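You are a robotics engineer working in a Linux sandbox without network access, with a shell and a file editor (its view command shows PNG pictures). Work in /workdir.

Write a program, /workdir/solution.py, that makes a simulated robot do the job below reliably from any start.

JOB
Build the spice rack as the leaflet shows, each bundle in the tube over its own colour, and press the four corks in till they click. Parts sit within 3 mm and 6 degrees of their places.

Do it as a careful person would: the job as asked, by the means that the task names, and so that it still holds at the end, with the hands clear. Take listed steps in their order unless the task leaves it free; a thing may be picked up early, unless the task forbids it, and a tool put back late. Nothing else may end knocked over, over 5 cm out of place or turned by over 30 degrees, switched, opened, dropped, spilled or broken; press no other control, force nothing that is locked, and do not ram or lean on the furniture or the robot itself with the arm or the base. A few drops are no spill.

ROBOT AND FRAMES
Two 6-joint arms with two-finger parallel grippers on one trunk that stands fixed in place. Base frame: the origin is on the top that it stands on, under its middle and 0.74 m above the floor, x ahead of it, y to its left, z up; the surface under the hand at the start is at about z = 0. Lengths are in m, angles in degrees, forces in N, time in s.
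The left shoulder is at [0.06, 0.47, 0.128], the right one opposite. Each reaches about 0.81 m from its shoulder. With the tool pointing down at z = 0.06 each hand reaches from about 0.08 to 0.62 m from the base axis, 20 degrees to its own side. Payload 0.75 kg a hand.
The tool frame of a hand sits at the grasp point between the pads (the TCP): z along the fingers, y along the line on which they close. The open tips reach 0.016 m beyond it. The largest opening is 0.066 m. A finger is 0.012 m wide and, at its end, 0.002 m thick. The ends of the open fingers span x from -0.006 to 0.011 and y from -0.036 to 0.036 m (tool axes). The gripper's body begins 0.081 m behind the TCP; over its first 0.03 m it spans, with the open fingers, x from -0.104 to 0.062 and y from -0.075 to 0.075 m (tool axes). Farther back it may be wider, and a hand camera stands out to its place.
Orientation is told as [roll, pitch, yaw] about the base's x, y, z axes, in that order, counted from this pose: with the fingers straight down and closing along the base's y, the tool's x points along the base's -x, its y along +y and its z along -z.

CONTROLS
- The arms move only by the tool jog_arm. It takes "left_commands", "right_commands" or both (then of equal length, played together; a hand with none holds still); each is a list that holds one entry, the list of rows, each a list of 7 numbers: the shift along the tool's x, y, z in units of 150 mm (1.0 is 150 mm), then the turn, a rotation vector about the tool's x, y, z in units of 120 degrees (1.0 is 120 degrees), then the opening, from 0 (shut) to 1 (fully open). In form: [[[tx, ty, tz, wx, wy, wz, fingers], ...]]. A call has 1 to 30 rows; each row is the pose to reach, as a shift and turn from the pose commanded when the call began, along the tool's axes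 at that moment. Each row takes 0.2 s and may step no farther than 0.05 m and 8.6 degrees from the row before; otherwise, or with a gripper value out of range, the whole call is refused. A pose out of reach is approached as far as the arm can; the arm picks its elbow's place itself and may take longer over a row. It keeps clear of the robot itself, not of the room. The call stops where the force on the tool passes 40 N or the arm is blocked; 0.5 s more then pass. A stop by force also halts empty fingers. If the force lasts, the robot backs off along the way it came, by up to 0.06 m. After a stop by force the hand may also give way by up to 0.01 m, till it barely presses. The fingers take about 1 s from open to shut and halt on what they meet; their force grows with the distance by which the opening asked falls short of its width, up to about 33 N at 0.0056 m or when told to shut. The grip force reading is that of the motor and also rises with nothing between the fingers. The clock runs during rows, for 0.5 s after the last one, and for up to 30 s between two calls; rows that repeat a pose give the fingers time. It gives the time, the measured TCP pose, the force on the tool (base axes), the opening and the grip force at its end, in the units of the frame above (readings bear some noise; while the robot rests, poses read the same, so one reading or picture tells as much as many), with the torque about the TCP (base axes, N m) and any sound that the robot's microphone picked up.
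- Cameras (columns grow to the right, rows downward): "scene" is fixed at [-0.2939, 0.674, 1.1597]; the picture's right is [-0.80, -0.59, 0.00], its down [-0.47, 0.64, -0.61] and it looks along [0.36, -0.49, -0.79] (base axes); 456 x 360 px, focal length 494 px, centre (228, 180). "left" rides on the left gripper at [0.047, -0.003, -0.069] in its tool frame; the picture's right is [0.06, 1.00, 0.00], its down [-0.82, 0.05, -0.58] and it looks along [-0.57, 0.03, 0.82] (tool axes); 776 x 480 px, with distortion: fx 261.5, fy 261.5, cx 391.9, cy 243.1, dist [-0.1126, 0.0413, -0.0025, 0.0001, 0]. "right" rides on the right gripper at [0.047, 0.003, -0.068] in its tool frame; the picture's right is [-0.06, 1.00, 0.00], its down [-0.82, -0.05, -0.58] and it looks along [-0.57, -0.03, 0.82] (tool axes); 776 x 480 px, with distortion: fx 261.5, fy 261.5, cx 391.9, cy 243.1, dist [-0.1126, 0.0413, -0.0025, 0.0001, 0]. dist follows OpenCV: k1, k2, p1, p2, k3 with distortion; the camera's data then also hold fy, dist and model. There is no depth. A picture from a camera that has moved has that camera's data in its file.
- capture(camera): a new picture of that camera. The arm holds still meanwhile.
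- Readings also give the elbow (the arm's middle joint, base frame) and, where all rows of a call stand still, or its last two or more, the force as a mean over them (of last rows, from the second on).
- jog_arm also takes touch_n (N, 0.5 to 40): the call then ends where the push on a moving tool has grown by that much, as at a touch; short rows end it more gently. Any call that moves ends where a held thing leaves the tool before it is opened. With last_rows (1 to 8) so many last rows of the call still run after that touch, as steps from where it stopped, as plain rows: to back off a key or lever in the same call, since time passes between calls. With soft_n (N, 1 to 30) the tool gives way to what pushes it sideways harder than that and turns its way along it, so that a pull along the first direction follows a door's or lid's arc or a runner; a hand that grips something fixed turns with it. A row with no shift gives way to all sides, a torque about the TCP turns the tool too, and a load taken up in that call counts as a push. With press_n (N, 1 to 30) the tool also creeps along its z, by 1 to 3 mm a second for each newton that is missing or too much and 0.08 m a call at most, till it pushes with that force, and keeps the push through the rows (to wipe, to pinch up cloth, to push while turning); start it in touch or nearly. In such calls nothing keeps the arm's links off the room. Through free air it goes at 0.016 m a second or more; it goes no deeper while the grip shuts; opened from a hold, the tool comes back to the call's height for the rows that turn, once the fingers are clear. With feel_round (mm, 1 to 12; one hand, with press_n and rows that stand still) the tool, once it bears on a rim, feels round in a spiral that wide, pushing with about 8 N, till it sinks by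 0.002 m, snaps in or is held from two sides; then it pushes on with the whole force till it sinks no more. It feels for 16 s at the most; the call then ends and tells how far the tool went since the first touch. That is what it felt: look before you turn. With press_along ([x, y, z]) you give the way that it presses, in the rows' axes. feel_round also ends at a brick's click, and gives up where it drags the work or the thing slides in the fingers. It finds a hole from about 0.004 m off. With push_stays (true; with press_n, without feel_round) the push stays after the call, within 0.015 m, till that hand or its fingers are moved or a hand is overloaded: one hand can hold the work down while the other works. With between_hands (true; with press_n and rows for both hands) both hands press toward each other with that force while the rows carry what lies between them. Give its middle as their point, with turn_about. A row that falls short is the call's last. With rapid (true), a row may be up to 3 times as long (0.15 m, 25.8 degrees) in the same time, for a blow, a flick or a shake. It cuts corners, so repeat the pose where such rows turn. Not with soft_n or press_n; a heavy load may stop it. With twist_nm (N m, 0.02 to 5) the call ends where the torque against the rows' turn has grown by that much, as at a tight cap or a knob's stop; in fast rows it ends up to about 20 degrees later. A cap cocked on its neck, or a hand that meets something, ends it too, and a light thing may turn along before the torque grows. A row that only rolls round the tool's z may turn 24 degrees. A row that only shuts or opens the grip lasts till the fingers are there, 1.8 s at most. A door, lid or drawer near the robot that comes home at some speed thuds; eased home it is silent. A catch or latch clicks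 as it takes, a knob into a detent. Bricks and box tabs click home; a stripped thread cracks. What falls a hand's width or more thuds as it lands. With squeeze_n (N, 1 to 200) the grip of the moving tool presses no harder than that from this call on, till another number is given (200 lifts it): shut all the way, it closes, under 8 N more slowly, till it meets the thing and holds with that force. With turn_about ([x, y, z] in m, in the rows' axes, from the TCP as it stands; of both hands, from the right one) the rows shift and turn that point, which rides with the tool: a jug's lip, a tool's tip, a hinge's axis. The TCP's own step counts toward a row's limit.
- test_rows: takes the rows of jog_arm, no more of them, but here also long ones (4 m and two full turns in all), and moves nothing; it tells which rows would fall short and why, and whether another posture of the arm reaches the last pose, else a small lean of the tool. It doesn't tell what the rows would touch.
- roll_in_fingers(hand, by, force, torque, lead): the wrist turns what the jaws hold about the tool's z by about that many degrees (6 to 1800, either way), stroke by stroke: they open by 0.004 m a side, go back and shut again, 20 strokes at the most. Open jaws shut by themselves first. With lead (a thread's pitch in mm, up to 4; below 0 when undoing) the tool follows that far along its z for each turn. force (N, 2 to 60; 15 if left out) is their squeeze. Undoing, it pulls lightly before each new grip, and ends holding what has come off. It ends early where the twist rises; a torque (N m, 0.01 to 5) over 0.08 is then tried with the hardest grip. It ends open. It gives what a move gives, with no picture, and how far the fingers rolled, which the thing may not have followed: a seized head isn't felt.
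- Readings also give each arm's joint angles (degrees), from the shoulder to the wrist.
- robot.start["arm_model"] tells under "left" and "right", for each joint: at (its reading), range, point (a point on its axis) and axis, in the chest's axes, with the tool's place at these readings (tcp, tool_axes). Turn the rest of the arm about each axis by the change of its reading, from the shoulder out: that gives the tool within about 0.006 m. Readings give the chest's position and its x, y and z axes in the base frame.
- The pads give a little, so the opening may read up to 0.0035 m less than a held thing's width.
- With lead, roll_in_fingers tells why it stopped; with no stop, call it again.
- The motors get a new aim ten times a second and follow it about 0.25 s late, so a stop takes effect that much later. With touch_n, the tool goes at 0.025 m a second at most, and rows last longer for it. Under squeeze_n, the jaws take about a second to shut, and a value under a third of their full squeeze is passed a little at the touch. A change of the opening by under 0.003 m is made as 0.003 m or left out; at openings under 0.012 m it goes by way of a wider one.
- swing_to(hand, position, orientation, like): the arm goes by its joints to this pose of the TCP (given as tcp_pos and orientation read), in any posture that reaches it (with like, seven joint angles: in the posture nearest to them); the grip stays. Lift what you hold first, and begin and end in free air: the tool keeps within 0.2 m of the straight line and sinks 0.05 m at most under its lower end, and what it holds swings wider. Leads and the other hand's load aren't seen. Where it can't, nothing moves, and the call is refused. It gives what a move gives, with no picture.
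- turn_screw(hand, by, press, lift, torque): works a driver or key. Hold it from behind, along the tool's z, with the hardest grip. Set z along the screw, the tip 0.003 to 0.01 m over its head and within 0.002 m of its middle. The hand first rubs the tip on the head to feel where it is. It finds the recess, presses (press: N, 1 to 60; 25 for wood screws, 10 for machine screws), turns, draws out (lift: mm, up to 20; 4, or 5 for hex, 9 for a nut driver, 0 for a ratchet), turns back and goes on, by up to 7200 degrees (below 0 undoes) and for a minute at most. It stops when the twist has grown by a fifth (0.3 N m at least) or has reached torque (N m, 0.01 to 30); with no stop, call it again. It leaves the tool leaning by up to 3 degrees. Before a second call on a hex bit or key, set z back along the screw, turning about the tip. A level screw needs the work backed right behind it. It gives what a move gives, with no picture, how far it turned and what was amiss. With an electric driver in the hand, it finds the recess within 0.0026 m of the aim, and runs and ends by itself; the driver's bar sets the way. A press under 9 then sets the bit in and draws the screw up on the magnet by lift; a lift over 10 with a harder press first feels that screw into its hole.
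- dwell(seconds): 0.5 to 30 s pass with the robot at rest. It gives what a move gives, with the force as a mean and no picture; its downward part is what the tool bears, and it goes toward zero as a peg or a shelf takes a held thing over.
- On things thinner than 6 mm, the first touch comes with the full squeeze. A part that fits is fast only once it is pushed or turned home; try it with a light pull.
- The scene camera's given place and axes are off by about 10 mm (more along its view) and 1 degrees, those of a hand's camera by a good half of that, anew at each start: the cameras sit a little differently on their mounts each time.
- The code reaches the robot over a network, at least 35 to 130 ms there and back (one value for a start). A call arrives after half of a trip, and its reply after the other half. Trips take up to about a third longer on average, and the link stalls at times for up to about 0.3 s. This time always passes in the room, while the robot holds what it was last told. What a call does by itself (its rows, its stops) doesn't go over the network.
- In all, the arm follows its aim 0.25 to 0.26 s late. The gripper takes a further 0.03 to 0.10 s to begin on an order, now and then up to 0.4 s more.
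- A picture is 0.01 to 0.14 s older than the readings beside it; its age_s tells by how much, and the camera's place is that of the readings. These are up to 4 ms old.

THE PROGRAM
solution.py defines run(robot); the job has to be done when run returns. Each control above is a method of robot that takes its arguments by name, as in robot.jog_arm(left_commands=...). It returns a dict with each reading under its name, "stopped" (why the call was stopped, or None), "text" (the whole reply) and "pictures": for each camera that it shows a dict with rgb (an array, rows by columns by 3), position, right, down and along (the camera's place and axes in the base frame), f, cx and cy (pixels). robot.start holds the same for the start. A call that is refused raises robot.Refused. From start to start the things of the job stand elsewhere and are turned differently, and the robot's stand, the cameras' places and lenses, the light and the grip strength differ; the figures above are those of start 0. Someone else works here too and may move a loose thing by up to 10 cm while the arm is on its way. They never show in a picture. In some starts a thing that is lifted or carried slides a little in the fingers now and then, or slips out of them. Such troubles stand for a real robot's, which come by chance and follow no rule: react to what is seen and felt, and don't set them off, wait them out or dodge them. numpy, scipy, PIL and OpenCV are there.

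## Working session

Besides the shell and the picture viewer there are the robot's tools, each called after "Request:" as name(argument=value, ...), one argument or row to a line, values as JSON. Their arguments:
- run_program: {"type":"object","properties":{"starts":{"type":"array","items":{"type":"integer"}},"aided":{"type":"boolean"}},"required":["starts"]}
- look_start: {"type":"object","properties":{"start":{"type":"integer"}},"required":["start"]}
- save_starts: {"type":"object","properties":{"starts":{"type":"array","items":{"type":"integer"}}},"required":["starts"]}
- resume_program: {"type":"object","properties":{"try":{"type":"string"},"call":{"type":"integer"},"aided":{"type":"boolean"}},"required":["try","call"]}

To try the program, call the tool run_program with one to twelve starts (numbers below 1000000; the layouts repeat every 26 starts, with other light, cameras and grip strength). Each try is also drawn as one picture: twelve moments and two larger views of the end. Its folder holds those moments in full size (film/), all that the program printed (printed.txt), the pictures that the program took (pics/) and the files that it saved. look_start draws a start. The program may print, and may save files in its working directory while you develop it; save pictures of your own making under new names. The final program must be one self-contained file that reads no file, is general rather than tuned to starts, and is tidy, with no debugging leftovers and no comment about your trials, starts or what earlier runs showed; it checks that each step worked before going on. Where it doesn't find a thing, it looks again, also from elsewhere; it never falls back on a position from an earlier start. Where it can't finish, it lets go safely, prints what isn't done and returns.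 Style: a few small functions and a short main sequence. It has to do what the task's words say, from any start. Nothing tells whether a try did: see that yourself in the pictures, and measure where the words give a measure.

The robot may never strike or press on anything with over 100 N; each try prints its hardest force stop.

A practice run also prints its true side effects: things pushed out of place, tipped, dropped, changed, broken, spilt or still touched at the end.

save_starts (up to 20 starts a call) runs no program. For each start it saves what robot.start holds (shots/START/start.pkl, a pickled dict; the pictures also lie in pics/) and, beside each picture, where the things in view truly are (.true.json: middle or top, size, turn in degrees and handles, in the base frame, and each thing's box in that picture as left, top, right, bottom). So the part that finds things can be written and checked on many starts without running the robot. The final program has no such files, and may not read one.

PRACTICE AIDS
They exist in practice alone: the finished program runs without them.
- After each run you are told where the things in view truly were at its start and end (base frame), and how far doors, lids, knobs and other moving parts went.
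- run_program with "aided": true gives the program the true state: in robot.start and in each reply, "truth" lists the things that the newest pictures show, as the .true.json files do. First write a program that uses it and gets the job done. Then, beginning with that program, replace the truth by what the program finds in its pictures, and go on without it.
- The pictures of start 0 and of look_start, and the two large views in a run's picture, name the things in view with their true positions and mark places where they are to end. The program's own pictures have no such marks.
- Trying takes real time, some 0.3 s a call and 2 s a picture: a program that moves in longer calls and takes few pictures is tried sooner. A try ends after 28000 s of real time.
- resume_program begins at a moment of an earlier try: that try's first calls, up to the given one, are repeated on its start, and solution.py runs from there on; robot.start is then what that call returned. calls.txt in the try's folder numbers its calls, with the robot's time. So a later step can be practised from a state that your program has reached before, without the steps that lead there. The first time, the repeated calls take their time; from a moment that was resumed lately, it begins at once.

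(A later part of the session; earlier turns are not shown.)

```bash
cd /workdir; cat src/a_geom.py src/b_shapes.py src/c_vision.py
```

```text
"""Builds the spice rack: posts, rail, tubes, bundles, corks.

Both arms are first calibrated on the rack's foot. Each part is then found in the hand cameras,
picked up, measured in the grip by the other hand's camera, eased into its place and checked.
Poses are 4x4 matrices in the base frame, in metres; the shapes are written in millimetres.
"""
import contextlib
import copy
import itertools
from collections import namedtuple
from dataclasses import dataclass, replace

import cv2
import numpy as np
from scipy.ndimage import uniform_filter1d
from scipy.optimize import least_squares, linear_sum_assignment
from scipy.spatial import ConvexHull
from scipy.spatial.transform import Rotation

X, Y, Z = np.eye(3)
DEG, MM = np.pi / 180, 1e-3
DOWN = np.diag([-1.0, 1.0, -1.0])
CHANCE = np.random.default_rng(0)
inv, norm = np.linalg.inv, np.linalg.norm


class Trouble(Exception):
    """A step did not work out."""


class Lost(Trouble):
    """The part is not in the fingers any more."""


# ---------------------------------------------------------------- poses and solids

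def rot(vector):
    return cv2.Rodrigues(np.array(vector, float))[0]


def rotvec(matrix):
    return Rotation.from_matrix(matrix[:3, :3]).as_rotvec()


def pose(rotation=np.eye(3), position=(0, 0, 0)):
    matrix = np.eye(4)
    matrix[:3, :3], matrix[:3, 3] = rotation, position
    return matrix


def shift(vector):
    return pose(position=vector)


def twist(six):
    return pose(rot(six[3:]), six[:3])


def flat(x, y, yaw):
    return pose(rot(Z * yaw), (x, y, 0))


def move(matrix, points):
    return np.asarray(points) @ matrix[:3, :3].T + matrix[:3, 3]


def unit(vector):
    return vector / (norm(vector, axis=-1, keepdims=True) + 1e-12)


def bearing(vector):
    return np.arctan2(vector[1], vector[0])


def blend(start, end, share):
    """The pose that lies this share of the way from start to end."""
    turned = rot(rotvec(end @ inv(start)) * share) @ start[:3, :3]
    return pose(turned, start[:3, 3] + (end - start)[:3, 3] * share)


def leaning(azimuth, tilt, roll=0.0):
    """Tool axes with the fingers leaning out of the vertical toward the azimuth."""
    return rot(Z * azimuth) @ rot(-Y * tilt) @ DOWN @ rot(Z * roll)


def disc(radius, z, x=0, corners=24):
    angle = np.arange(corners) * 2 * np.pi / corners
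    radius = radius * (1 + 3.3 / corners ** 2)
    return np.c_[x + radius * np.cos(angle), radius * np.sin(angle), np.full(corners, z)] * MM


def rod(radius, z0, z1, corners=24):
    return np.vstack([disc(radius, z0, 0, corners), disc(radius, z1, 0, corners)])


def rect(xs, ys, z):
    return np.array([[xs[i], ys[j], z] for i, j in ((0, 0), (1, 0), (1, 1), (0, 1))]) * MM


def box(xs, ys, zs):
    return np.vstack([rect(xs, ys, z) for z in zs])


class Hull:
    """Convex pieces, each spanned by two rings of corners: their planes and points on them."""

    def __init__(self, pieces, spacing=10):
        self.planes = np.array([self.faces(piece) for piece in pieces])
        self.skin = np.vstack([self.dots(piece, spacing * MM) for piece in pieces])

    @staticmethod
    def faces(piece):
        planes = np.unique(ConvexHull(piece).equations.round(6), axis=0)
        return np.resize(planes, (14, 4))

    @staticmethod
    def dots(piece, spacing):
        def line(a, b, **options):
            return np.linspace(a, b, int(norm(b - a, axis=-1).max() / spacing) + 2, **options)

        low, high = np.split(piece, 2)
        rings = [*line(low, high), *((end + end.mean(0)) / 2 for end in (low, high))]
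        points = np.vstack([line(a, b)[1:] for ring in rings
                            for a, b in zip(ring, np.roll(ring, 1, 0))])
        return points[np.unique((points / spacing * 1.5).round(), axis=0, return_index=True)[1]]


def planes_of(bodies):
    return np.concatenate([hull.planes @ inv(where) for hull, where in bodies])


def skin_of(bodies):
    return np.vstack([move(where, hull.skin) for hull, where in bodies])


def heights(planes, points):
    """How far each point lies outside each plane: pieces by planes by points."""
    points = np.c_[points, np.ones(len(points))].astype(np.float32)
    return (planes.reshape(-1, 4).astype(np.float32) @ points.T).reshape(len(planes), 14, -1)


def gap(bodies, planes):
    return float(heights(planes, skin_of(bodies)).max(1).min())


# ---------------------------------------------------------------- what the parts look like

# A paint is a colour relative to the table top's, as log red/green, log blue/green, log
# brightness and thin-line darkness, and the change of colour to expect on entering its edge.
Paint = namedtuple("Paint", "mean spread edge")
DARKER, REDDER, YELLOWER, HAZY, OWN = (-0.6, -0.6, -0.6), (1.4, -1.4, 0), (0.6, 0.6, -1.2), "hazy", "own"
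BASALT = Paint((0.15, 0.10, -0.8, 0), (0.09, 0.07, 0.7, 9), None)
PIT = Paint((0.15, 0.08, -2.5, 0), (0.4, 0.4, 1.1, 9), DARKER)
LABEL = Paint((0.3, -0.6, -0.4, 0), (0.9, 0.45, 1.0, 9), None)
BORE = Paint(None, None, DARKER)
WOOD = Paint((0.70, -0.45, -1.0, 0), (0.2, 0.35, 0.8, 9), REDDER)
CORK_TAN = Paint((0.50, -0.44, -0.5, 0), (0.11, 0.17, 0.6, 9), REDDER)
BAND_TAN = Paint((0.39, -0.29, -0.3, 0), (0.12, 0.17, 0.6, 9), REDDER)
GLASS = Paint((0.03, 0.0, -0.2, 0.07), (0.08, 0.07, 0.7, 0.055), HAZY)
PAPER = Paint((0.15, 0.01, 0.25, 0), (0.08, 0.08, 0.45, 9), None)
BARE = Paint((0, 0, -0.1, 0), (0.06, 0.07, 0.7, 9), None)
SPICES = {
    "vanilla": Paint((0.33, -0.03, -1.7, 0), (0.2, 0.2, 0.8, 9), DARKER),
    "cinnamon": Paint((0.73, -0.52, -1.0, 0), (0.25, 0.4, 0.9, 9), REDDER),
    "lemongrass": Paint((-0.07, -0.78, -0.7, 0), (0.17, 0.42, 0.9, 9), YELLOWER),
    "vetiver": Paint((0.28, -0.34, -0.35, 0), (0.09, 0.15, 0.8, 9), YELLOWER),
}

SOCKETS, POST_HOLES = (-69, -23, 23, 69), (-110, 110)
LABELS = [rect((x - 17, x + 17), (-39, -25), 33) for x in SOCKETS]

# What counts as seeing a part: the least match of its colours from above, and the least fit of
# its outline from afar, from nearby and in its seat.
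Sure = namedtuple("Sure", "match afar nearby seated", defaults=[0])


# look: painted pieces, the foremost first; rests: the ways it may lie on the table; holds: the
# points to take it by; width: across the fingers; reversible: either end may lead.
@dataclass(eq=False)
class Kind:
    name: str
    look: list
    hull: Hull
    rests: list
    sure: Sure
    holds: list = ()
    width: float = 0
    reversible: bool = False


def lying(anchor, height, tipped=90):
    return pose(rot(Y * tipped * DEG), np.array([-anchor, 0, height]) * MM)


def holes(socket, post, z):
    return [disc(socket, z, x) for x in SOCKETS] + [disc(post, z, x) for x in POST_HOLES]


FOOT = Kind("foot", [(PIT, holes(13.4, 7.2, 33)), (LABEL, LABELS),
                     (BASALT, [box((-130, 130), (-42, 42), (3, 33))])],
            Hull([box((-130, 130), (-42, 42), (0, 33))]), [np.eye(4)], Sure(0.15, 0.65, 0.45))
BOARD = np.vstack([rect((0, 1), (-210, 210), 5), rect((149, 150), (-210, 210), 266)])
LEAFLET = Kind("leaflet", [(PAPER, [BOARD])],
               Hull([np.vstack([rect((-6, 190), (-213, 213), 0), rect((145, 160), (-213, 213), 270)])]),
               [np.eye(4)], Sure(0.15, 0.5, 0.5))
LEAFLET_EDGE = replace(LEAFLET, look=[(PAPER, [rect((0, 16), (-210, 210), 0)]),
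                                      (BARE, [rect((-20, -2), (-210, 210), 0)])])
RAIL = Kind("rail", [(BORE, holes(13.7, 7.5, 15)), (WOOD, [box((-130, 130), (-23, 23), (0, 15))])],
            Hull([box((-130, 130), (-23, 23), (0, 15))]), [np.eye(4)], Sure(0.42, 0.5, 0.35, 0.45),
            [(x, 0, 7.5) for x in (0, -7, 7)], 46 * MM, True)
POST = Kind("post", [(WOOD, [rod(10.4, 20, 80), rod(6.9, 0, 100)])],
            Hull([rod(10.5, 20, 80, 12), rod(7, 0, 100, 12)]), [lying(50, 10.5)], Sure(0.42, 0.5, 0.3, 0.58),
            [(0, 0, 62), (0, 0, 69)], 21 * MM, True)
TUBE = Kind("tube", [(BAND_TAN, [rod(13.3, 128, 140)]), (GLASS, [rod(13, 2, 160)])],
            Hull([rod(13, 0, 160, 12)]), [lying(134, 13)], Sure(0.21, 0.05, 0.17, 0.22),
            [(0, 0, 118), (0, 0, 146)], 26 * MM)
CORK = Kind("cork", [(CORK_TAN, [rod(14.4, 12, 25.5), np.vstack([disc(9, 0), disc(10.2, 12)])])],
            Hull([rod(14.5, 12, 26, 12), rod(10, 0, 12, 12)]),
            [np.eye(4), lying(19, 14.5), lying(19, 9.5, 70), lying(0, 26, 180)], Sure(0.5, 0.35, 0.52, 0.35),
            [(0, 0, 21)], 29 * MM)
BUNDLES = {name: Kind(name + " bundle", [(paint, [rod(7, 0, 136)])], Hull([rod(8, 0, 136, 12)]),
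                      [lying(68, 8)], Sure(0.35, 0.2, 0.2), [(0, 0, 122)], 16 * MM, True)
           for name, paint in SPICES.items()}
SITE = Kind("rack", [], Hull([box((-130, 130), (-23, 23), (0, 108)), box((-84, 84), (-15, 15), (0, 187))]), [], None)
KIT = [(RAIL, 1), (POST, 2), (CORK, 4), *((kind, 1) for kind in BUNDLES.values()), (TUBE, 4)]

FINGER = Hull([np.vstack([rect((-6, 6), (0, 2), 16), rect((-38, 38), (0, 26), -50)]),
               box((-35, 35), (0, 26), (-76, -50))], 7)
HAND = Hull([box((-38, 32), (-77, 77), (-103, -73)), box((30, 64), (-18, 18), (-120, -62)),
             box((-110, -30), (-27, 27), (-135, -86)), rod(38, -235, -100, 8)], 18)
FOREARM = Hull([rod(38, -30, 270, 8)], 35)
ARM_BASE = Hull([rod(114, -128, -56, 12), rod(72, -70, 114, 12)], 50)
TRUNK = Hull([rod(55, 0, 70, 12), rod(35, 70, 900, 12)], 200)
UNSEEN = Hull([box((0, 900), (-900, 900), (0, 35)),
               np.vstack([rect((470, 900), (-400, 400), 0), rect((620, 900), (-400, 400), 270)])], 2000)
TABLE = Hull([box((-2000, 2000), (-2000, 2000), (-500, 0))], 4000)


class Part:
    def __init__(self, kind, where, home=False):
        self.kind, self.pose, self.home = kind, where, home
        self.clicked = self.doubted = False

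    @property
    def body(self):
        return self.kind.hull, self.pose

    @property
    def middle(self):
        return move(self.pose, self.kind.hull.skin.mean(0))

    @property
    def upside_down(self):
        return self.pose[2, 2] < -0.5

    def clear_of(self, other):
        return gap([self.body], planes_of([other.body])) > -0.005 and norm(self.middle - other.middle) > 0.012


# ---------------------------------------------------------------- seeing

def remap(image, pixels):
    pixels = pixels.astype(np.float32)
    return cv2.remap(image, pixels[..., 0], pixels[..., 1], cv2.INTER_LINEAR,
                     borderMode=cv2.BORDER_REPLICATE)


class View:
    """A hand camera's picture, the camera's pose, and the planes of what blocks its sight."""

    def __init__(self, picture, camera, blocks, table_colour=None):
        self.camera, self.eye, self.blocks = camera, camera[:3, 3], blocks
        self.focal = np.array([picture["f"], picture["fy"]])
        self.centre, self.lens = np.array([picture["cx"], picture["cy"]]), picture["dist"]
        self.rgb = cv2.GaussianBlur(picture["rgb"].astype(np.float32), (0, 0), 0.7) + 6
        self.table_colour = self.commonest() if table_colour is None else table_colour
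        self.rgb *= 130 / self.table_colour

    def commonest(self):
        """The table's colour: the commonest among the bright spots where the table is."""
        spots = np.mgrid[0.08:0.55:0.01, -0.5:0.5:0.01, 0:1].reshape(3, -1).T
        spots = spots[self.sees(spots)]
        colours = remap(self.rgb, self.pixel(spots)[None])[0] if len(spots) > 20 else self.rgb.reshape(-1, 3)
        colours = colours[colours[:, 1] > np.percentile(colours[:, 1], 30)]
        redness = colours[:, 0] / colours[:, 1]
        return np.median(colours[redness < np.percentile(redness, 20) + 0.03], 0)

    def behind(self, bodies):
        """The same view, with these bodies in its way too."""
        view = copy.copy(self)
        view.blocks = np.concatenate([self.blocks, *(planes_of([body]) for body in bodies)])
        return view

    def pixel(self, points):
        local = (points - self.eye) @ self.camera[:3, :3]
        x, y = (local[..., i] / np.maximum(local[..., 2], 1e-3) for i in (0, 1))
        k1, k2, p1, p2, _ = self.lens
        r = np.minimum(x * x + y * y, 4)
        scale = 1 + r * (k1 + r * k2)
        return np.stack([x * scale + 2 * p1 * x * y + p2 * (r + 2 * x * x),
                         y * scale + 2 * p2 * x * y + p1 * (r + 2 * y * y)], -1) * self.focal + self.centre

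    def sees(self, points):
        inside = (abs(self.pixel(points) - self.centre) < self.centre - 12).all(1)
        return inside & in_sight(self.eye, points, self.blocks)

    def contour(self, piece):
        """Points along a convex piece's silhouette, their pixels and outward normals."""
        local = (piece - self.eye) @ self.camera[:3, :3]
        depth = np.maximum(local[:, 2:], 0.012)
        flatly = local[:, :2] / depth
        order = cv2.convexHull(flatly.astype(np.float32), returnPoints=False)[:, 0]
        order = np.r_[order, order[0]]
        run = np.r_[0, np.cumsum(norm(np.diff(flatly[order], axis=0), axis=1))]
        count = int(np.clip(run[-1] * self.focal[0] / 2.5, 8, 500))
        at = np.interp((np.arange(count) + 0.5) * run[-1] / count, run, np.arange(len(run)))
        a, b, share = order[at.astype(int)], order[at.astype(int) + 1], (at % 1)[:, None]
        wa, wb = (1 - share) / depth[a], share / depth[b]
        points = (piece[a] * wa + piece[b] * wb) / (wa + wb)
        pixels = self.pixel(points)
        along = self.pixel(points + 1e-3 * (piece[b] - piece[a])) - pixels
        return points, pixels, unit(along[:, ::-1] * (1, -1))

    def outline(self, look, where):
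        """The visible edges of a part at this pose, piece by piece."""
        def free(mask, pixels):
            return remap(mask, pixels[None])[0] < 128

        cover, edges = np.zeros(self.rgb.shape[:2], np.uint8), []
        for paint, pieces in look:
            contours, before = [self.contour(move(where, piece)) for piece in pieces], cover.copy()
            for _, pixels, _ in contours:
                cv2.fillPoly(cover, [np.clip(pixels * 8, -1e5, 1e5).astype(np.int32)], 255, shift=3)
            for points, pixels, normals in contours:
                ok = free(cover, pixels + 2 * normals) & free(before, pixels - 2 * normals)
                ok &= self.sees(points)
                if ok.sum() > 2:
                    edges.append((paint, points[ok], pixels[ok], normals[ok]))
        return edges

    def strength(self, paint, pixels, normals, offsets, scale):
        """How well the paint's edge shows at these offsets along the normals. scale: pixels per mm."""
        def colour(extra):
            return remap(self.rgb, pixels[:, None] + (offsets + extra)[..., None] * normals[:, None])

        step = colour(-1) - colour(1)
        if paint.edge == HAZY:
            beside, outer, inner, within = (colour(mm * scale).mean(2) for mm in (1.2, -0.7, -3.3, -5.2))
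            lines = np.minimum(beside, within) - (outer + inner) / 2
            haze = (step * np.clip((115 - colour(1.5)) / 60, -1, 1)).mean(2)
            return uniform_filter1d(4.5 * np.clip(lines, -3, 6) + 3 * np.clip(haze, -3, 8), 11, axis=0)
        if paint.edge == OWN:
            inner, outer = (likeness(colour_logs(colour(extra)), paint) for extra in (-2.5, 2.5))
            return uniform_filter1d(norm(step, axis=2) * np.clip(3 * (inner - outer), 0, 1), 3, axis=0)
        return uniform_filter1d(norm(step, axis=2) if paint.edge is None else step @ paint.edge, 3, axis=0)

    def edges(self, look, where, span):
        """Rows of: outline point, its pixel shift per metre, offset to the edge found, weight."""
        rows, offsets = [np.zeros((0, 8))], np.arange(-span, span + 0.1, 0.5)
        for paint, points, pixels, normals in self.outline(look, where):
            nudged = self.pixel(points[:, None] + 1e-5 * np.eye(3)) - pixels[:, None]
            slope = (nudged * normals[:, None]).sum(2) / 1e-5
            strength = self.strength(paint, pixels, normals, offsets, norm(slope, axis=1)[:, None] * MM)
            best = (strength * np.exp(-0.5 * (offsets / span) ** 2)).argmax(1).clip(1, len(offsets) - 2)
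            a, b, c = (strength[np.arange(len(best)), best + i] for i in (-1, 0, 1))
            offset = offsets[best] + 0.25 * np.clip((a - c) / np.minimum(a - 2 * b + c, -1e-6), -2, 2)
            rows.append(np.c_[points, slope, offset, np.clip(b / 12 - 0.3, 0, 1)])
        return np.vstack(rows)


def in_frame(camera, points):
    local = move(inv(camera), points)
    return (abs(local[:, :2]) < local[:, 2:] * (1.3, 0.85)).all(1)


def in_sight(eye, points, planes):
    """Which of the points no convex piece hides from the eye."""
    start, end = heights(planes, eye[None]), heights(planes, points)
    near = ~((start > 0) & (end > 0)).any(1).all(1) & (start > 0).any((1, 2))
    start, end = start[near], end[near]
    crossing = start / np.where(start == end, 1e-9, start - end)
    enter = np.where(start > 0, np.where(end > 0, 2, crossing), 0).max(1)
    leave = np.where((start <= 0) & (end > 0), crossing, 1).min(1)
    return (enter >= leave).all(0)


Fit = namedtuple("Fit", "pose score cover")


def fit(views, look, guess, spread, frame=None, spans=(6, 4, 3, 2, 2), start=(0,) * 6):
    """Moves the guess till its outline lies on the pictures' edges.

    spread: the expected error in mm and degrees, along and about the axes of the frame.
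    The score is the share of the outline that found its edge."""
    frame = shift(guess[:3, 3]) if frame is None else frame
    prior = np.diag(1 / (np.array(spread) * np.repeat([MM, DEG], 3)) ** 2)
    error = np.array(start, float)
    for span in spans:
        where = frame @ twist(error) @ inv(frame) @ guess
        rows = np.vstack([view.edges(look, where, span) for view in views])
        slope = rows[:, 3:6] @ frame[:3, :3]
        slope = np.c_[slope, np.cross(move(inv(frame), rows[:, :3]) - error[:3], slope)]
        wanted = rows[:, 6] + slope @ error
        for tolerance in np.geomspace(span, max(span / 5, 0.4), 6):
            weight = rows[:, 7] / (1 + ((wanted - slope @ error) / tolerance) ** 2) ** 2
            stiffness = slope.T @ (slope * weight[:, None]) + prior
            error = np.linalg.solve(stiffness, slope.T @ (weight * wanted))
    score = (rows[:, 7] * (abs(wanted - slope @ error) < 0.9)).sum() / max(len(rows), 30)
    return Fit(frame @ twist(error) @ inv(frame) @ guess, score, inv(stiffness))


CELL = 0.002


class Map:
    """The views' colours laid out on a level plane, seen from above."""

    def __init__(self, views, height, low, high):
        self.low = np.array(low[:2])
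        xs, ys = (np.arange(a, b, CELL) for a, b in zip(low[:2], high[:2]))
        spots = np.stack(np.meshgrid(xs, ys, [height]), -1)[:, :, 0]
        total, weights = 0, 1e-12
        for view in views:
            coarse = spots[::3, ::3]
            seen = view.sees(coarse.reshape(-1, 3)).reshape(coarse.shape[:2])
            seen = seen.repeat(3, 0).repeat(3, 1)[:len(ys), :len(xs)]
            ray = view.eye - spots
            weight = seen * (ray[..., 2] / norm(ray, axis=2)) ** 12 / ray[..., 2] ** 2
            total = total + weight[..., None] * remap(colour_measures(view.rgb), view.pixel(spots))
            weights = weights + weight
        self.colours, self.seen = total / weights[..., None], (weights > 1e-3).astype(np.float32)

    def erase(self, part):
        corners = (skin_of([part.body])[:, :2] - self.low) / CELL
        cv2.fillConvexPoly(self.seen, cv2.convexHull(corners.round().astype(np.int32)), 0)

    def matches(self, look, rest):
        """For each cell the best match of the part's top view, and the turn that gives it."""
        painted = [None if paint.mean is None else likeness(self.colours, paint) * self.seen
                   for paint, _ in look]
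        radius = max(norm(move(rest, piece)[:, :2], axis=1).max() for _, pieces in look for piece in pieces)
        size, best, turns = int(radius / CELL) + 5, np.full(self.seen.shape, -1.0), np.zeros(self.seen.shape)
        for yaw in np.arange(0, 2 * np.pi, max(3 * DEG, 0.005 / radius)):
            cover, scores = np.zeros((2 * size + 1,) * 2, np.uint8), []
            for (paint, pieces), image in zip(look, painted):
                inside = top_view(paint, [move(flat(0, 0, yaw) @ rest, piece) for piece in pieces], size)
                inside, cover = inside & ~cover, cover | inside
                if image is not None:
                    rim = cv2.dilate(inside, np.ones((5, 5))) & ~inside
                    stencil = inside / inside.sum() - rim / rim.sum()
                    scores.append(cv2.filter2D(image, -1, stencil, borderType=cv2.BORDER_CONSTANT))
            score = np.maximum(scores, 0).prod(0) ** (1 / len(scores))
            turns[score > best], best = yaw, np.maximum(best, score)
        return best, turns

    def candidates(self, kind, count):
        """Likely poses of a part on the table, the best first."""
        found = []
        for rest in kind.rests:
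            best, turns = self.matches(kind.look, rest)
            rows, columns = np.nonzero((best == cv2.dilate(best, np.ones((11, 11)))) & (best > kind.sure.match))
            found += [(best[r, c], flat(*(self.low + CELL * np.array([c, r])), turns[r, c]) @ rest)
                      for r, c in zip(rows, columns)]
        return sorted(found, key=lambda item: -item[0])[:count]


def colour_logs(rgb):
    return np.log(rgb / 130) @ np.array([[1, 0, 1 / 3], [-1, -1, 1 / 3], [0, 1, 1 / 3]], np.float32)


def colour_measures(rgb):
    logs = colour_logs(rgb)
    return np.dstack([logs, cv2.morphologyEx(logs[..., 2], cv2.MORPH_BLACKHAT, np.ones((5, 5)))])


def likeness(colours, paint):
    count = colours.shape[-1]
    return (1 / (1 + (((colours - paint.mean[:count]) / paint.spread[:count]) ** 2).sum(-1) ** 2)).astype(np.float32)


def top_view(paint, pieces, size):
    mask = np.zeros((2 * size + 1,) * 2, np.uint8)
    for piece in pieces:
        cv2.fillConvexPoly(mask, cv2.convexHull(((piece[:, :2] / CELL + size) * 8).astype(np.int32)), 1, shift=3)
    return mask & ~cv2.erode(mask, np.ones((3, 3)), iterations=2) if paint.edge == HAZY else mask
```

```bash
cd /workdir; cat src/d_arm.py src/e_world.py src/f_survey.py
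```

```text
# ---------------------------------------------------------------- the arms

WIDE_OPEN = 0.066
# For each joint: how much the upper arm, forearm and hand weigh on it; and in degrees its
# friction, its further friction for each metre of that lever, and its sag for each metre.
BURDEN = np.array([[0, 0, 0], [1, 0.75, 0.25], [0, 1, 0.4], [0, 0, 1], [0, 0, 1], [0, 0, 0]])
FRICTION, LOAD_FRICTION, SAG = np.array([[0.15, 0.46, 0.37, 0.13, 0.24, 0.17],
                                         [0, 1.64, 0.13, 0.56, 0.15, 0],
                                         [0, 3.36, 1.23, 2.31, 1.09, 0]]) * DEG
STIFFNESS = np.array([170, 170, 250, 58, 58, 27])  # N m per radian


def camera_pose(picture):
    axes = np.c_[picture["right"], picture["down"], picture["along"]]
    return pose(Rotation.from_matrix(axes).as_matrix(), picture["position"])


class Arm:
    """One arm's kinematics and moves. Joints and poses are the true ones, as calibrated."""

    def __init__(self, robot, side):
        model = robot.start["arm_model"][side]
        self.robot, self.side, self.partner = robot, side, None
        self.signs = np.array([-1, 1, 1, -1, 1, -1]) if side == "left" else np.ones(6)
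        self.limits = np.sort([self.radians(ends) for ends in np.transpose(model["range"])], axis=0)
        spans = np.diff([*np.array(model["point"])[[1, 3, 5]], model["tcp"]], axis=0)
        waist, shoulder = self.radians(model["at"])[:2]
        self.shoulder = np.add(model["point"][1], robot.start["chest position"])
        self.links = norm(spans, axis=1)
        self.bend = np.arctan2(spans[0] @ rot(Z * waist) @ X, spans[0, 2]) - shoulder
        self.errors = np.zeros(12)
        self.load, self.grip, self.opening, self.table_colour = None, None, WIDE_OPEN, None
        self.heard = ""
        self.note(robot.start)
        self.aim, self.trim = self.read, 0
        self.mount = inv(self.forward(self.read)) @ camera_pose(robot.start["pictures"][side])

    def radians(self, angles):
        return np.delete(angles, 2) * self.signs * DEG

    def note(self, reply):
        axes = Rotation.from_euler("xyz", reply[self.side + "_orientation"], degrees=True).as_matrix()
        rough = self.radians(reply[self.side + "_joint angles"])
        fine = self.postures(pose(axes @ DOWN, reply[self.side + "_tcp_pos"]), -1)
        self.read = next((q for q in fine if abs(q - rough).max() < DEG), rough)
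        self.width, self.reply = reply[self.side + "_width"], reply

    def call(self, control, **arguments):
        reply = getattr(self.robot, control)(**arguments)
        for arm in (self, self.partner):
            arm.heard += reply["text"].partition("heard:")[2]
            if control != "capture":
                arm.note(reply)
        return reply

    def forearm(self, q):
        waist = rot(Z * q[0])
        elbow = self.shoulder + waist @ rot(Y * (q[1] + self.bend)) @ Z * self.links[0]
        return pose(waist @ rot(Y * (q[1] + q[2])), elbow)

    def forward(self, q):
        wrist = pose(rot(Z * q[3]) @ rot(Y * q[4]) @ rot(Z * q[5]), Z * self.links[1])
        return self.forearm(q) @ wrist @ shift(Z * self.links[2])

    def postures(self, tool, margin=4 * DEG):
        """The sets of joint angles that give this tool pose."""
        upper, fore, hand = self.links
        wrist = tool[:3, 3] - tool[:3, 2] * hand - self.shoulder
        cosine = (wrist @ wrist - upper ** 2 - fore ** 2) / (2 * upper * fore)
        if abs(cosine) >= 1:
            return []
        elbow, waist = np.arccos(cosine), bearing(wrist)
        lift = np.arccos(wrist[2] / norm(wrist)) - np.arctan2(fore * np.sin(elbow), upper + fore * cosine)
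        rest = (rot(Z * waist) @ rot(Y * (lift + elbow))).T @ tool[:3, :3]
        both = np.array([[waist, lift - self.bend, elbow + self.bend, bearing(way * rest[:, 2]),
                          way * np.arccos(np.clip(rest[2, 2], -1, 1)),
                          np.arctan2(way * rest[2, 1], -way * rest[2, 0])] for way in (1, -1)])
        return [q for q in both if (q > self.limits[0] + margin).all() and (q < self.limits[1] - margin).all()]

    def follow(self, tool, q, margin=DEG):
        """The posture for this tool pose that continues posture q, if there is one."""
        return next((new for new in self.postures(tool, margin) if abs(new - q).max() < 60 * DEG), None)

    def onward(self, tool, q):
        if (new := self.follow(tool, q)) is None:
            raise Trouble(f"the {self.side} arm cannot reach along there")
        return new

    def camera(self, read, errors=None):
        """The camera's pose at these joint readings. errors: six joint offsets, six of the mount."""
        errors = self.errors if errors is None else errors
        return self.forward(read + errors[:6]) @ self.mount @ twist(errors[6:])

    def command(self, q, way):
        """The aim that brings the soft joints to q, each coming forward (way 1) or back (-1)."""
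        fore, tool = self.forearm(q), self.forward(q)
        links = [fore[:3, 3] - self.shoulder, fore[:3, 2] * self.links[1], tool[:3, 2] * self.links[2]]
        axes = [Z, fore[:3, 1], fore[:3, 1], fore[:3, 2], fore[:3, :3] @ rot(Z * q[3]) @ Y, tool[:3, 2]]
        lever = (np.cross(Z, BURDEN @ links) * axes).sum(1)
        return q - self.errors[:6] + self.trim + way * (FRICTION + LOAD_FRICTION * abs(lever)) - SAG * lever

    @property
    def q(self):
        return self.read + self.errors[:6]

    @property
    def tool(self):
        return self.forward(self.q)

    @property
    def held(self):
        return self.tool @ inv(self.grip)

    @property
    def holding(self):
        return bool(self.load) and -0.0055 < self.width - self.load.kind.width < 0.003

    @property
    def clicked(self):
        return "snap" in self.heard or "click" in self.heard

    def fingers(self, tool, opening):
        return [(FINGER, tool @ pose(rot(Z * turn)) @ shift(Y * opening / 2)) for turn in (0, np.pi)]

    def limbs(self, q):
        return [(HAND, self.forward(q)), (FOREARM, self.forearm(q))]

    def bodies(self, q):
        """The arm in this posture, with what it holds."""
        tool = self.forward(q)
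        held = [(self.load.kind.hull, tool @ inv(self.grip))] if self.load else []
        return self.fingers(tool, self.width) + self.limbs(q) + held

    def aims(self, path):
        """What to command so that the joints pass through these postures."""
        steps = np.diff([self.q, *path], axis=0) / (0.06 * DEG)
        ways = itertools.accumulate(steps, lambda way, step: np.clip(way + step, -1, 1), initial=0)
        return [self.command(q, way) for q, way in zip(path, list(ways)[1:])]

    def swing(self, q):
        """Goes by the joints to this posture; by halves where that is far or the tool would stray."""
        tips = np.array([self.forward(between)[:3, 3] for between in np.linspace(self.q, q, 7)])
        straight = norm(tips - np.linspace(tips[0], tips[-1], 7), axis=1).max() < 0.12
        level, span = tips[:, 2].min() > min(tips[[0, -1], 2]) - 0.03, abs(q - self.q).max()
        if straight and level and span < 150 * DEG and self.order_swing(q):
            if self.reply["stopped"] or abs(self.q - q).max() > 8 * DEG:
                self.aim = self.read
                self.check_hold()
                raise Trouble(f"the {self.side} arm was stopped on its way")
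        elif span < 12 * DEG:
            raise Trouble(f"the {self.side} arm will not go there")
        else:
            cuts = [self.q + (q - self.q) * share for share in (0.5, 0.35, 0.65)]
            self.swing(max(cuts, key=lambda cut: min(abs(cut[4]), 15 * DEG)))
            self.swing(q)

    def order_swing(self, q):
        """Tells whether the robot took the order."""
        self.trim = 0
        aim = self.aims([q])[0]
        tool = self.forward(aim)
        angles = Rotation.from_matrix(tool[:3, :3] @ DOWN).as_euler("xyz", degrees=True)
        try:
            self.call("swing_to", hand=self.side, position=tool[:3, 3].tolist(), orientation=angles.tolist(),
                      like=np.insert(aim * self.signs / DEG, 2, 0).tolist())
        except self.robot.Refused:
            return False
        self.aim = aim
        return True

    def jog(self, aims, **options):
        steps = [inv(self.forward(self.aim)) @ self.forward(aim) for aim in aims]
        rows = [[*(step[:3, 3] / 0.15), *(rotvec(step) / (120 * DEG)), self.opening / WIDE_OPEN]
                for step in steps]
        try:
            self.call("jog_arm", **{self.side + "_commands": [np.array(rows).tolist()]}, **options)
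        except self.robot.Refused as refusal:
            raise Trouble(f"the {self.side} arm refuses a move: {refusal}") from refusal
        short = "out of reach" in self.reply["text"]
        self.aim = self.read if short or self.reply["stopped"] else aims[-1]
        self.check_hold()
        if short and norm((self.tool - self.forward(aims[-1] + self.errors[:6]))[:3, 3]) > 0.02:
            raise Trouble(f"the {self.side} arm falls short")

    def check_hold(self):
        if self.load and not self.holding:
            raise Lost(f"the {self.load.kind.name} is not in the fingers")

    def glide(self, goal, pace=0.008):
        """Moves the tool along a straight line."""
        start, path = self.tool, [self.q]
        length = max(norm((goal - start)[:3, 3]) / pace, norm(rotvec(goal @ inv(start))) / (3 * DEG))
        for share in np.linspace(0, 1, int(np.clip(length + 1, 2, 30)) + 1)[1:]:
            path.append(self.onward(blend(start, goal, share), path[-1]))
        self.jog(self.aims(path[1:]))

    def steer(self, goal, tolerance=0.0012, tries=3, pace=0.004):
        """Glides through free air to the goal, again and again till the tool is close to it."""
        for _ in range(tries):
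            self.glide(goal, pace)
            self.trim = self.trim + 0.3 * (self.onward(goal, self.q) - self.q)
            if norm((self.tool - goal)[:3, 3] * (1, 1, 0.5)) < tolerance:
                break

    def stir(self, goal, radius):
        """Takes the held part to its goal in small criss-cross strokes, which spare the stiff shoulder."""
        def spot(q):
            off = inv(goal) @ self.forward(q) @ inv(self.grip)
            return np.r_[off[:3, 3], rotvec(off) * norm(self.load.kind.hull.skin[:, :2], axis=1).max()]

        end, rows = self.onward(goal @ self.grip, self.q), np.arange(1, 31)
        ways = (rows / 14 + CHANCE.uniform(0, 2)) * np.pi
        slopes = np.transpose([(spot(end + tiny) - spot(end)) * 1e5 for tiny in np.eye(6) / 1e5])
        sideways = np.linalg.pinv(slopes * (1, 0, 1, 1, 1, 1), 1e-3)[:, :2]
        strokes = radius * np.sin(rows * np.pi / 3) * [np.cos(ways), np.sin(ways)]
        shares = np.interp(rows, (0, 3, 30), (0, 0.45, 1))[:, None]
        self.jog(self.aims(self.q + (end - self.q) * shares + (sideways @ strokes).T))

    def push(self, point, force):
        """Bears with this force on what the tool touches at the point."""
        local = move(inv(self.tool), point)
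        torques = [(move(self.forward(self.q + tiny), local) - point) @ force * 1e5 for tiny in np.eye(6) / 1e5]
        aim = self.command(self.q, np.clip(torques, -1, 1)) + torques / STIFFNESS
        self.jog([*np.linspace(self.aim, aim, 5)[1:], aim, aim])

    def open_to(self, width, **options):
        if width != self.opening:
            self.opening = width
            self.jog([self.aim], **options)


# ---------------------------------------------------------------- moving about and looking

SIGHT_LINE = 12 * DEG


class World:
    """The arms, what is known to be on the table, and safe ways among it all."""

    def __init__(self, robot):
        self.robot, self.arms = robot, [Arm(robot, side) for side in ("left", "right")]
        self.arms[0].partner, self.arms[1].partner = self.arms[::-1]
        self.fixed = [(TRUNK, np.eye(4))] + [(ARM_BASE, shift(arm.shoulder)) for arm in self.arms]
        self.unseen = [(UNSEEN, np.eye(4))]
        self.parts, self.foot, self.sightings, self.built = [], None, [], {}
        self.strip, self.setbacks, self.close_ups = None, 0, []

    def things(self, *without):
        held = [arm.load for arm in self.arms]
        return self.fixed + [part.body for part in self.parts if part not in (*without, *held)]

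    def obstacles(self, arm, avoid=()):
        other = arm.partner
        return planes_of([*self.things(), *self.unseen, *other.bodies(other.q), *avoid, (TABLE, np.eye(4))])

    def detours(self, arm, goal):
        """Lists of postures to go by: none, then over either end, then ever more at random."""
        def over(q):
            return [arm.follow(shift(Z * height) @ arm.forward(q), q) if height else q for height in (0, 0.05, 0.1, 0.16)]

        for a, b in sorted(itertools.product(range(4), repeat=2), key=sum):
            yield [over(arm.q)[a]] * (a > 0) + [over(goal)[b]] * (b > 0)
        for spread in np.linspace(0.4, 2, 100):
            noise = CHANCE.normal((0, -0.2, -0.1, 0, 0, 0), (0.2, 0.2, 0.2, 0.3, 0.4, 0.4), (3, 6)) * spread
            vias = np.clip(np.linspace(arm.q, goal, 3) + noise, *(arm.limits + [[0.1], [-0.1]]))
            yield from ([vias[1]], [vias[0], vias[2]])

    def clear_way(self, arm, stops, planes, margin=0.03):
        """Whether the way by these postures has room all round; near its ends, as much as there."""
        def room(q):
            return gap(arm.bodies(q), planes)

        ends = [(q, room(q) - 0.003) for q in (stops[0], stops[-1])]
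        way = np.vstack([np.linspace(a, b, int(abs(b - a) @ [40, 40, 35, 15, 20, 10]) + 3)[1:]
                         for a, b in zip(stops, stops[1:])])
        return all(room(q) > min(margin, *(there + margin * abs(q - end).max() for end, there in ends))
                   for q in CHANCE.permutation(way))

    def route(self, arm, goal):
        planes = self.obstacles(arm)
        for margin in (0.03, 0.015):
            for vias in self.detours(arm, goal):
                if all(q is not None and abs(q[4]) > 14 * DEG for q in vias) \
                        and self.clear_way(arm, [arm.q, *vias, goal], planes, margin):
                    return [*vias, goal]
        raise Trouble(f"the {arm.side} arm finds no free way")

    def travel(self, arm, goal):
        for q in self.route(arm, goal):
            arm.swing(q)

    def postures(self, arm, tools, avoid=()):
        """The postures for these tool poses that have room and keep the wrist well bent."""
        planes = self.obstacles(arm, avoid)
        for tool in tools:
            for q in sorted(arm.postures(tool), key=lambda q: abs(q[3])):
                if abs(q[4]) > 15 * DEG and gap(arm.bodies(q), planes) > 0.025:
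                    yield q

    def reach(self, arm, postures):
        """Goes to the first of these postures that there is a way to. Tells whether there was one."""
        for q in itertools.islice(postures, 6):
            with contextlib.suppress(Trouble):
                self.travel(arm, q)
                return True
        return False

    def park(self, arm):
        side = np.sign(arm.shoulder[1])
        tools = [pose(DOWN, (0.25, side * y, z)) for y in (0.4, 0.5) for z in (0.25, 0.32)]
        if norm((arm.tool - tools[0])[:3]) > 0.1:
            self.reach(arm, self.postures(arm, tools))

    def view(self, arm):
        """A new picture from this hand, once it has come to rest."""
        arm.call("dwell", seconds=0.8)
        return self.view_of(arm, arm.call("capture", camera=arm.side)["pictures"][arm.side])

    def view_of(self, arm, picture):
        other = arm.partner
        hands = planes_of(arm.fingers(arm.tool, arm.width) + other.bodies(other.q)[:4])
        hands[..., 3] -= 0.007 if self.unseen else 0.002
        view = View(picture, arm.camera(arm.read), hands, arm.table_colour)
        view.arm, view.read = arm, arm.read
        return view


def looking(arm, point, azimuth, slant, distance, roll=0):
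    """The tool pose from which the hand's camera looks at the point."""
    axes = leaning(azimuth, slant, roll)
    return pose(axes @ rot(Y * SIGHT_LINE), point - axes[:, 2] * distance) @ shift(-arm.mount[:3, 3])


# ---------------------------------------------------------------- calibrating and finding

Sighting = namedtuple("Sighting", "view part found")
ERROR_SPREAD = np.repeat([0.02, 0.06, 0.006, 0.01], 3)
TABLE_CORNERS = (0.03, -0.62), (0.7, 0.62)
LOOSELY, ON_TABLE = (20, 20, 20, 4, 4, 4), (6, 6, 0.3, 0.1, 0.1, 4)
WIDE_SPANS = (12, 8, 6, 4, 3, 2, 2)
SURVEY = [(0.2, 0.12), (0.37, 0.12), (0.48, 0.32), (0.34, 0.35), (0.2, 0.38)]
SURVEY_MORE = [(0.14, 0.22), (0.28, 0.0), (0.42, 0.02), (0.42, 0.22), (0.5, 0.45), (0.33, 0.52)]


def adjust(world):
    """Fits both arms' errors and the sighted parts' places to all sightings. Gives the misfits."""
    parts = list(dict.fromkeys(sighting.part for sighting in world.sightings))
    floor = np.diag([2e-4] * 3 + [1e-3] * 3) ** 2
    weights = [inv(np.linalg.cholesky(4 * sighting.found.cover + floor)) for sighting in world.sightings]

    def unpack(values):
        places = [shift(part.pose[:3, 3]) @ flat(*step) @ pose(part.pose[:3, :3])
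                  for part, step in zip(parts, values[24:].reshape(-1, 3))]
        return dict(zip(world.arms, values[:24].reshape(2, 12))), dict(zip(parts, places))

    def misfits(values):
        errors, places = unpack(values)
        rows = [values[:24] / np.tile(ERROR_SPREAD, 2), values[24:]]
        for (view, part, found), weight in zip(world.sightings, weights):
            expected = view.camera @ inv(view.arm.camera(view.read, errors[view.arm])) @ places[part]
            rows.append(weight @ np.r_[(expected - found.pose)[:3, 3], rotvec(expected @ inv(found.pose))])
        return np.concatenate(rows)

    start = np.r_[world.arms[0].errors, world.arms[1].errors, np.zeros(3 * len(parts))]
    best = least_squares(misfits, start, x_scale=1e-3, loss="soft_l1", f_scale=2, ftol=1e-3, max_nfev=15)
    errors, places = unpack(best.x)
    for arm in world.arms:
        arm.errors = errors[arm]
    for part in parts:
        part.pose = places[part]
    return abs(best.fun[len(start):]).reshape(-1, 6).max(1)


def sight(view, part):
    """Fits the part in this one picture, beginning where the present calibration expects it."""
    guess = view.camera @ inv(view.arm.camera(view.read)) @ part.pose
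    return Sighting(view, part, fit([view], part.kind.look, guess, LOOSELY, spans=(3, 2, 2)))


def spot_foot(view, guess=None):
    """The foot as this one picture shows it, if it does. Its holes repeat, so a fit near the guess goes first."""
    def merit(found):
        return found.score - (0 if guess is None else 5 * norm((found.pose - guess)[:3, 3]))

    fits = [fit([view], FOOT.look, guess, LOOSELY, spans=spans)
            for spans in (WIDE_SPANS, WIDE_SPANS[3:]) if guess is not None]
    if all(found.score < 0.8 for found in fits):
        corners = TABLE_CORNERS if guess is None else (guess[:3, 3] - 0.22, guess[:3, 3] + 0.22)
        fits += [fit([view], FOOT.look, where, LOOSELY, spans=WIDE_SPANS)
                 for _, where in Map([view], 0.033, *corners).candidates(FOOT, 2)]
    return max((found for found in fits if found.score > FOOT.sure.afar), key=merit, default=None)


def tour(world, spots):
    """Pictures from each hand over these spots of its side of the table."""
    for arm in world.arms:
        world.park(arm.partner)
        for x, y in spots:
            tools = [pose(DOWN, (x, y * np.sign(arm.shoulder[1]), z)) for z in (0.22, 0.27, 0.31)]
            if world.reach(arm, world.postures(arm, tools)):
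                yield world.view(arm)


def find_foot(world, guess=None):
    for view in tour(world, [(0.26, 0.02), *SURVEY]):
        if found := spot_foot(view.behind([part.body for part in world.built.values()]), guess):
            return flat(*found.pose[:2, 3], bearing(found.pose[:, 0]))
    raise Trouble("the foot is nowhere to be seen")


def follow_foot(world):
    """Looks whether the foot was moved; what stands on it has then gone with it."""
    change, skin = find_foot(world, world.foot.pose) @ inv(world.foot.pose), skin_of([world.foot.body])
    if norm(move(change, skin) - skin, axis=1).max() > 0.004:
        for part in (world.foot, *world.built.values()):
            part.pose = change @ part.pose


def orbit(world, arm, count):
    """Sights the foot from postures as unlike as can be, refining the calibration with each."""
    def apart(q, others):
        return min(norm((q - other) * (1, 2, 1, 0.5, 1, 0.3)) for other in others)

    world.park(arm.partner)
    top, used = move(world.foot.pose, Z * 0.033), []
    left = list(world.postures(arm, [
        looking(arm, top, azimuth * DEG, slant * DEG, distance, roll) for azimuth in range(0, 360, 30)
        for slant, distance in ((15, 0.22), (35, 0.2), (45, 0.26), (55, 0.2)) for roll in (0, np.pi)]))
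    for _ in range(min(len(left), count + 5)):
        left.sort(key=lambda q: (apart(q, used) if used else -apart(q, [arm.q])) * CHANCE.uniform(0.9, 1.1))
        if len(used) < count and world.reach(arm, [left.pop()]):
            view = world.view(arm)
            if found := spot_foot(view, world.foot.pose):
                world.sightings.append(Sighting(view, world.foot, found))
                used.append(arm.q)
                if (misfits := adjust(world)).max() > 6 and len(misfits) > 1:
                    del world.sightings[misfits.argmax()]
                    adjust(world)


def calibrate(world):
    """Calibrates both arms on the foot; all over again if the sightings disagree."""
    for _ in range(4):
        world.sightings = []
        for arm in world.arms:
            arm.errors = np.zeros(12)
        world.foot = Part(FOOT, find_foot(world), True)
        for arm, count in zip(world.arms * 2, (9, 9, 1)):
            orbit(world, arm, count)
        world.sightings = [sight(view, part) for view, part, _ in world.sightings]
        scores = [[found.score for view, _, found in world.sightings if view.arm is arm] for arm in world.arms]
        if all(len(some) >= 6 and min(some) > 0.55 for some in scores) and np.median(adjust(world)) < 4:
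            world.parts = [world.foot]
            return
    raise Trouble("the arms could not be calibrated")


def nearest_views(views, part, count):
    worth = {view: view.sees(skin_of([part.body])).mean() / norm(view.eye - part.middle) ** 2 for view in views}
    return [view for view in sorted(views, key=worth.get, reverse=True)[:count] if worth[view] > 2]


def find(chart, views, kind, count, known):
    """Up to count parts of this kind, the clearest first, that keep clear of the known ones."""
    likely, found = [], []
    for match, guess in chart.candidates(kind, (2 * count + 3) * len(kind.rests)):
        part = Part(kind, guess)
        if near := nearest_views(views, part, 2):
            part.pose, score, _ = fit(near, kind.look, guess, ON_TABLE, shift(part.middle))
            merit = score + 0.2 * (guess[2, 2] > 0.9) if len(kind.rests) > 1 else match
            likely += [(merit, part)] * int(score > kind.sure.afar)
    for _, part in sorted(likely, key=lambda item: -item[0]):
        if len(found) < count and all(part.clear_of(other) for other in known + found):
            found.append(part)
            chart.erase(part)
    return found


def find_leaflet(chart, views):
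    fits = [fit(views, LEAFLET.look, guess, (15, 15, 1, 0.1, 2, 3), spans=WIDE_SPANS)
            for _, guess in chart.candidates(LEAFLET_EDGE, 6) if guess[0, 0] > 0.7]
    best = max(fits, key=lambda found: found.score, default=None)
    return [Part(LEAFLET, best.pose, True)] if best and best.score > LEAFLET.sure.afar else []


def take_stock(world, views):
    """Notes where these views show the loose parts. Gives the kinds of which one is missing."""
    fixed = [part for part in world.parts if part.home]
    views = [view.behind([part.body for part in fixed if part.kind is not LEAFLET]) for view in views]
    chart = Map(views, 0.012, *TABLE_CORNERS)
    world.parts = fixed if any(part.kind is LEAFLET for part in fixed) else fixed + find_leaflet(chart, views)

    def lacking(kind, count):
        return count - sum(part.kind is kind and not part.doubted for part in world.parts)

    for kind, count in KIT:
        if lacking(kind, count):
            world.parts += find(chart, views, kind, lacking(kind, count), world.parts)
    return [kind for kind, count in [*KIT, (LEAFLET, 1)] if lacking(kind, count)]


def survey(world):
    """Looks the table over, from more spots if a part is missing.

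    A built-in part that is in doubt counts as lost from its seat if it turns up on the table."""
    views, world.close_ups = world.close_ups, []
    for spots in (SURVEY, SURVEY_MORE):
        views += tour(world, spots)
        if not (missing := take_stock(world, views)):
            break
    for seat, part in list(world.built.items()):
        if part.doubted and part.kind not in missing:
            world.parts.remove(world.built.pop(seat))
        elif part.doubted:
            print(f"The {part.kind.name} is not on the table, so it is taken to be in its seat.")
        part.doubted = False
    if any(part.kind is LEAFLET for part in world.parts):
        world.unseen = []
    if world.strip is None:
        across = skin_of([part.body for part in world.parts])[:, 1]
        world.strip = across.min() - 0.04, across.max() + 0.04
    for arm in world.arms:
        if colours := [view.table_colour for view in views if view.arm is arm]:
            arm.table_colour = np.median(colours, 0)
```

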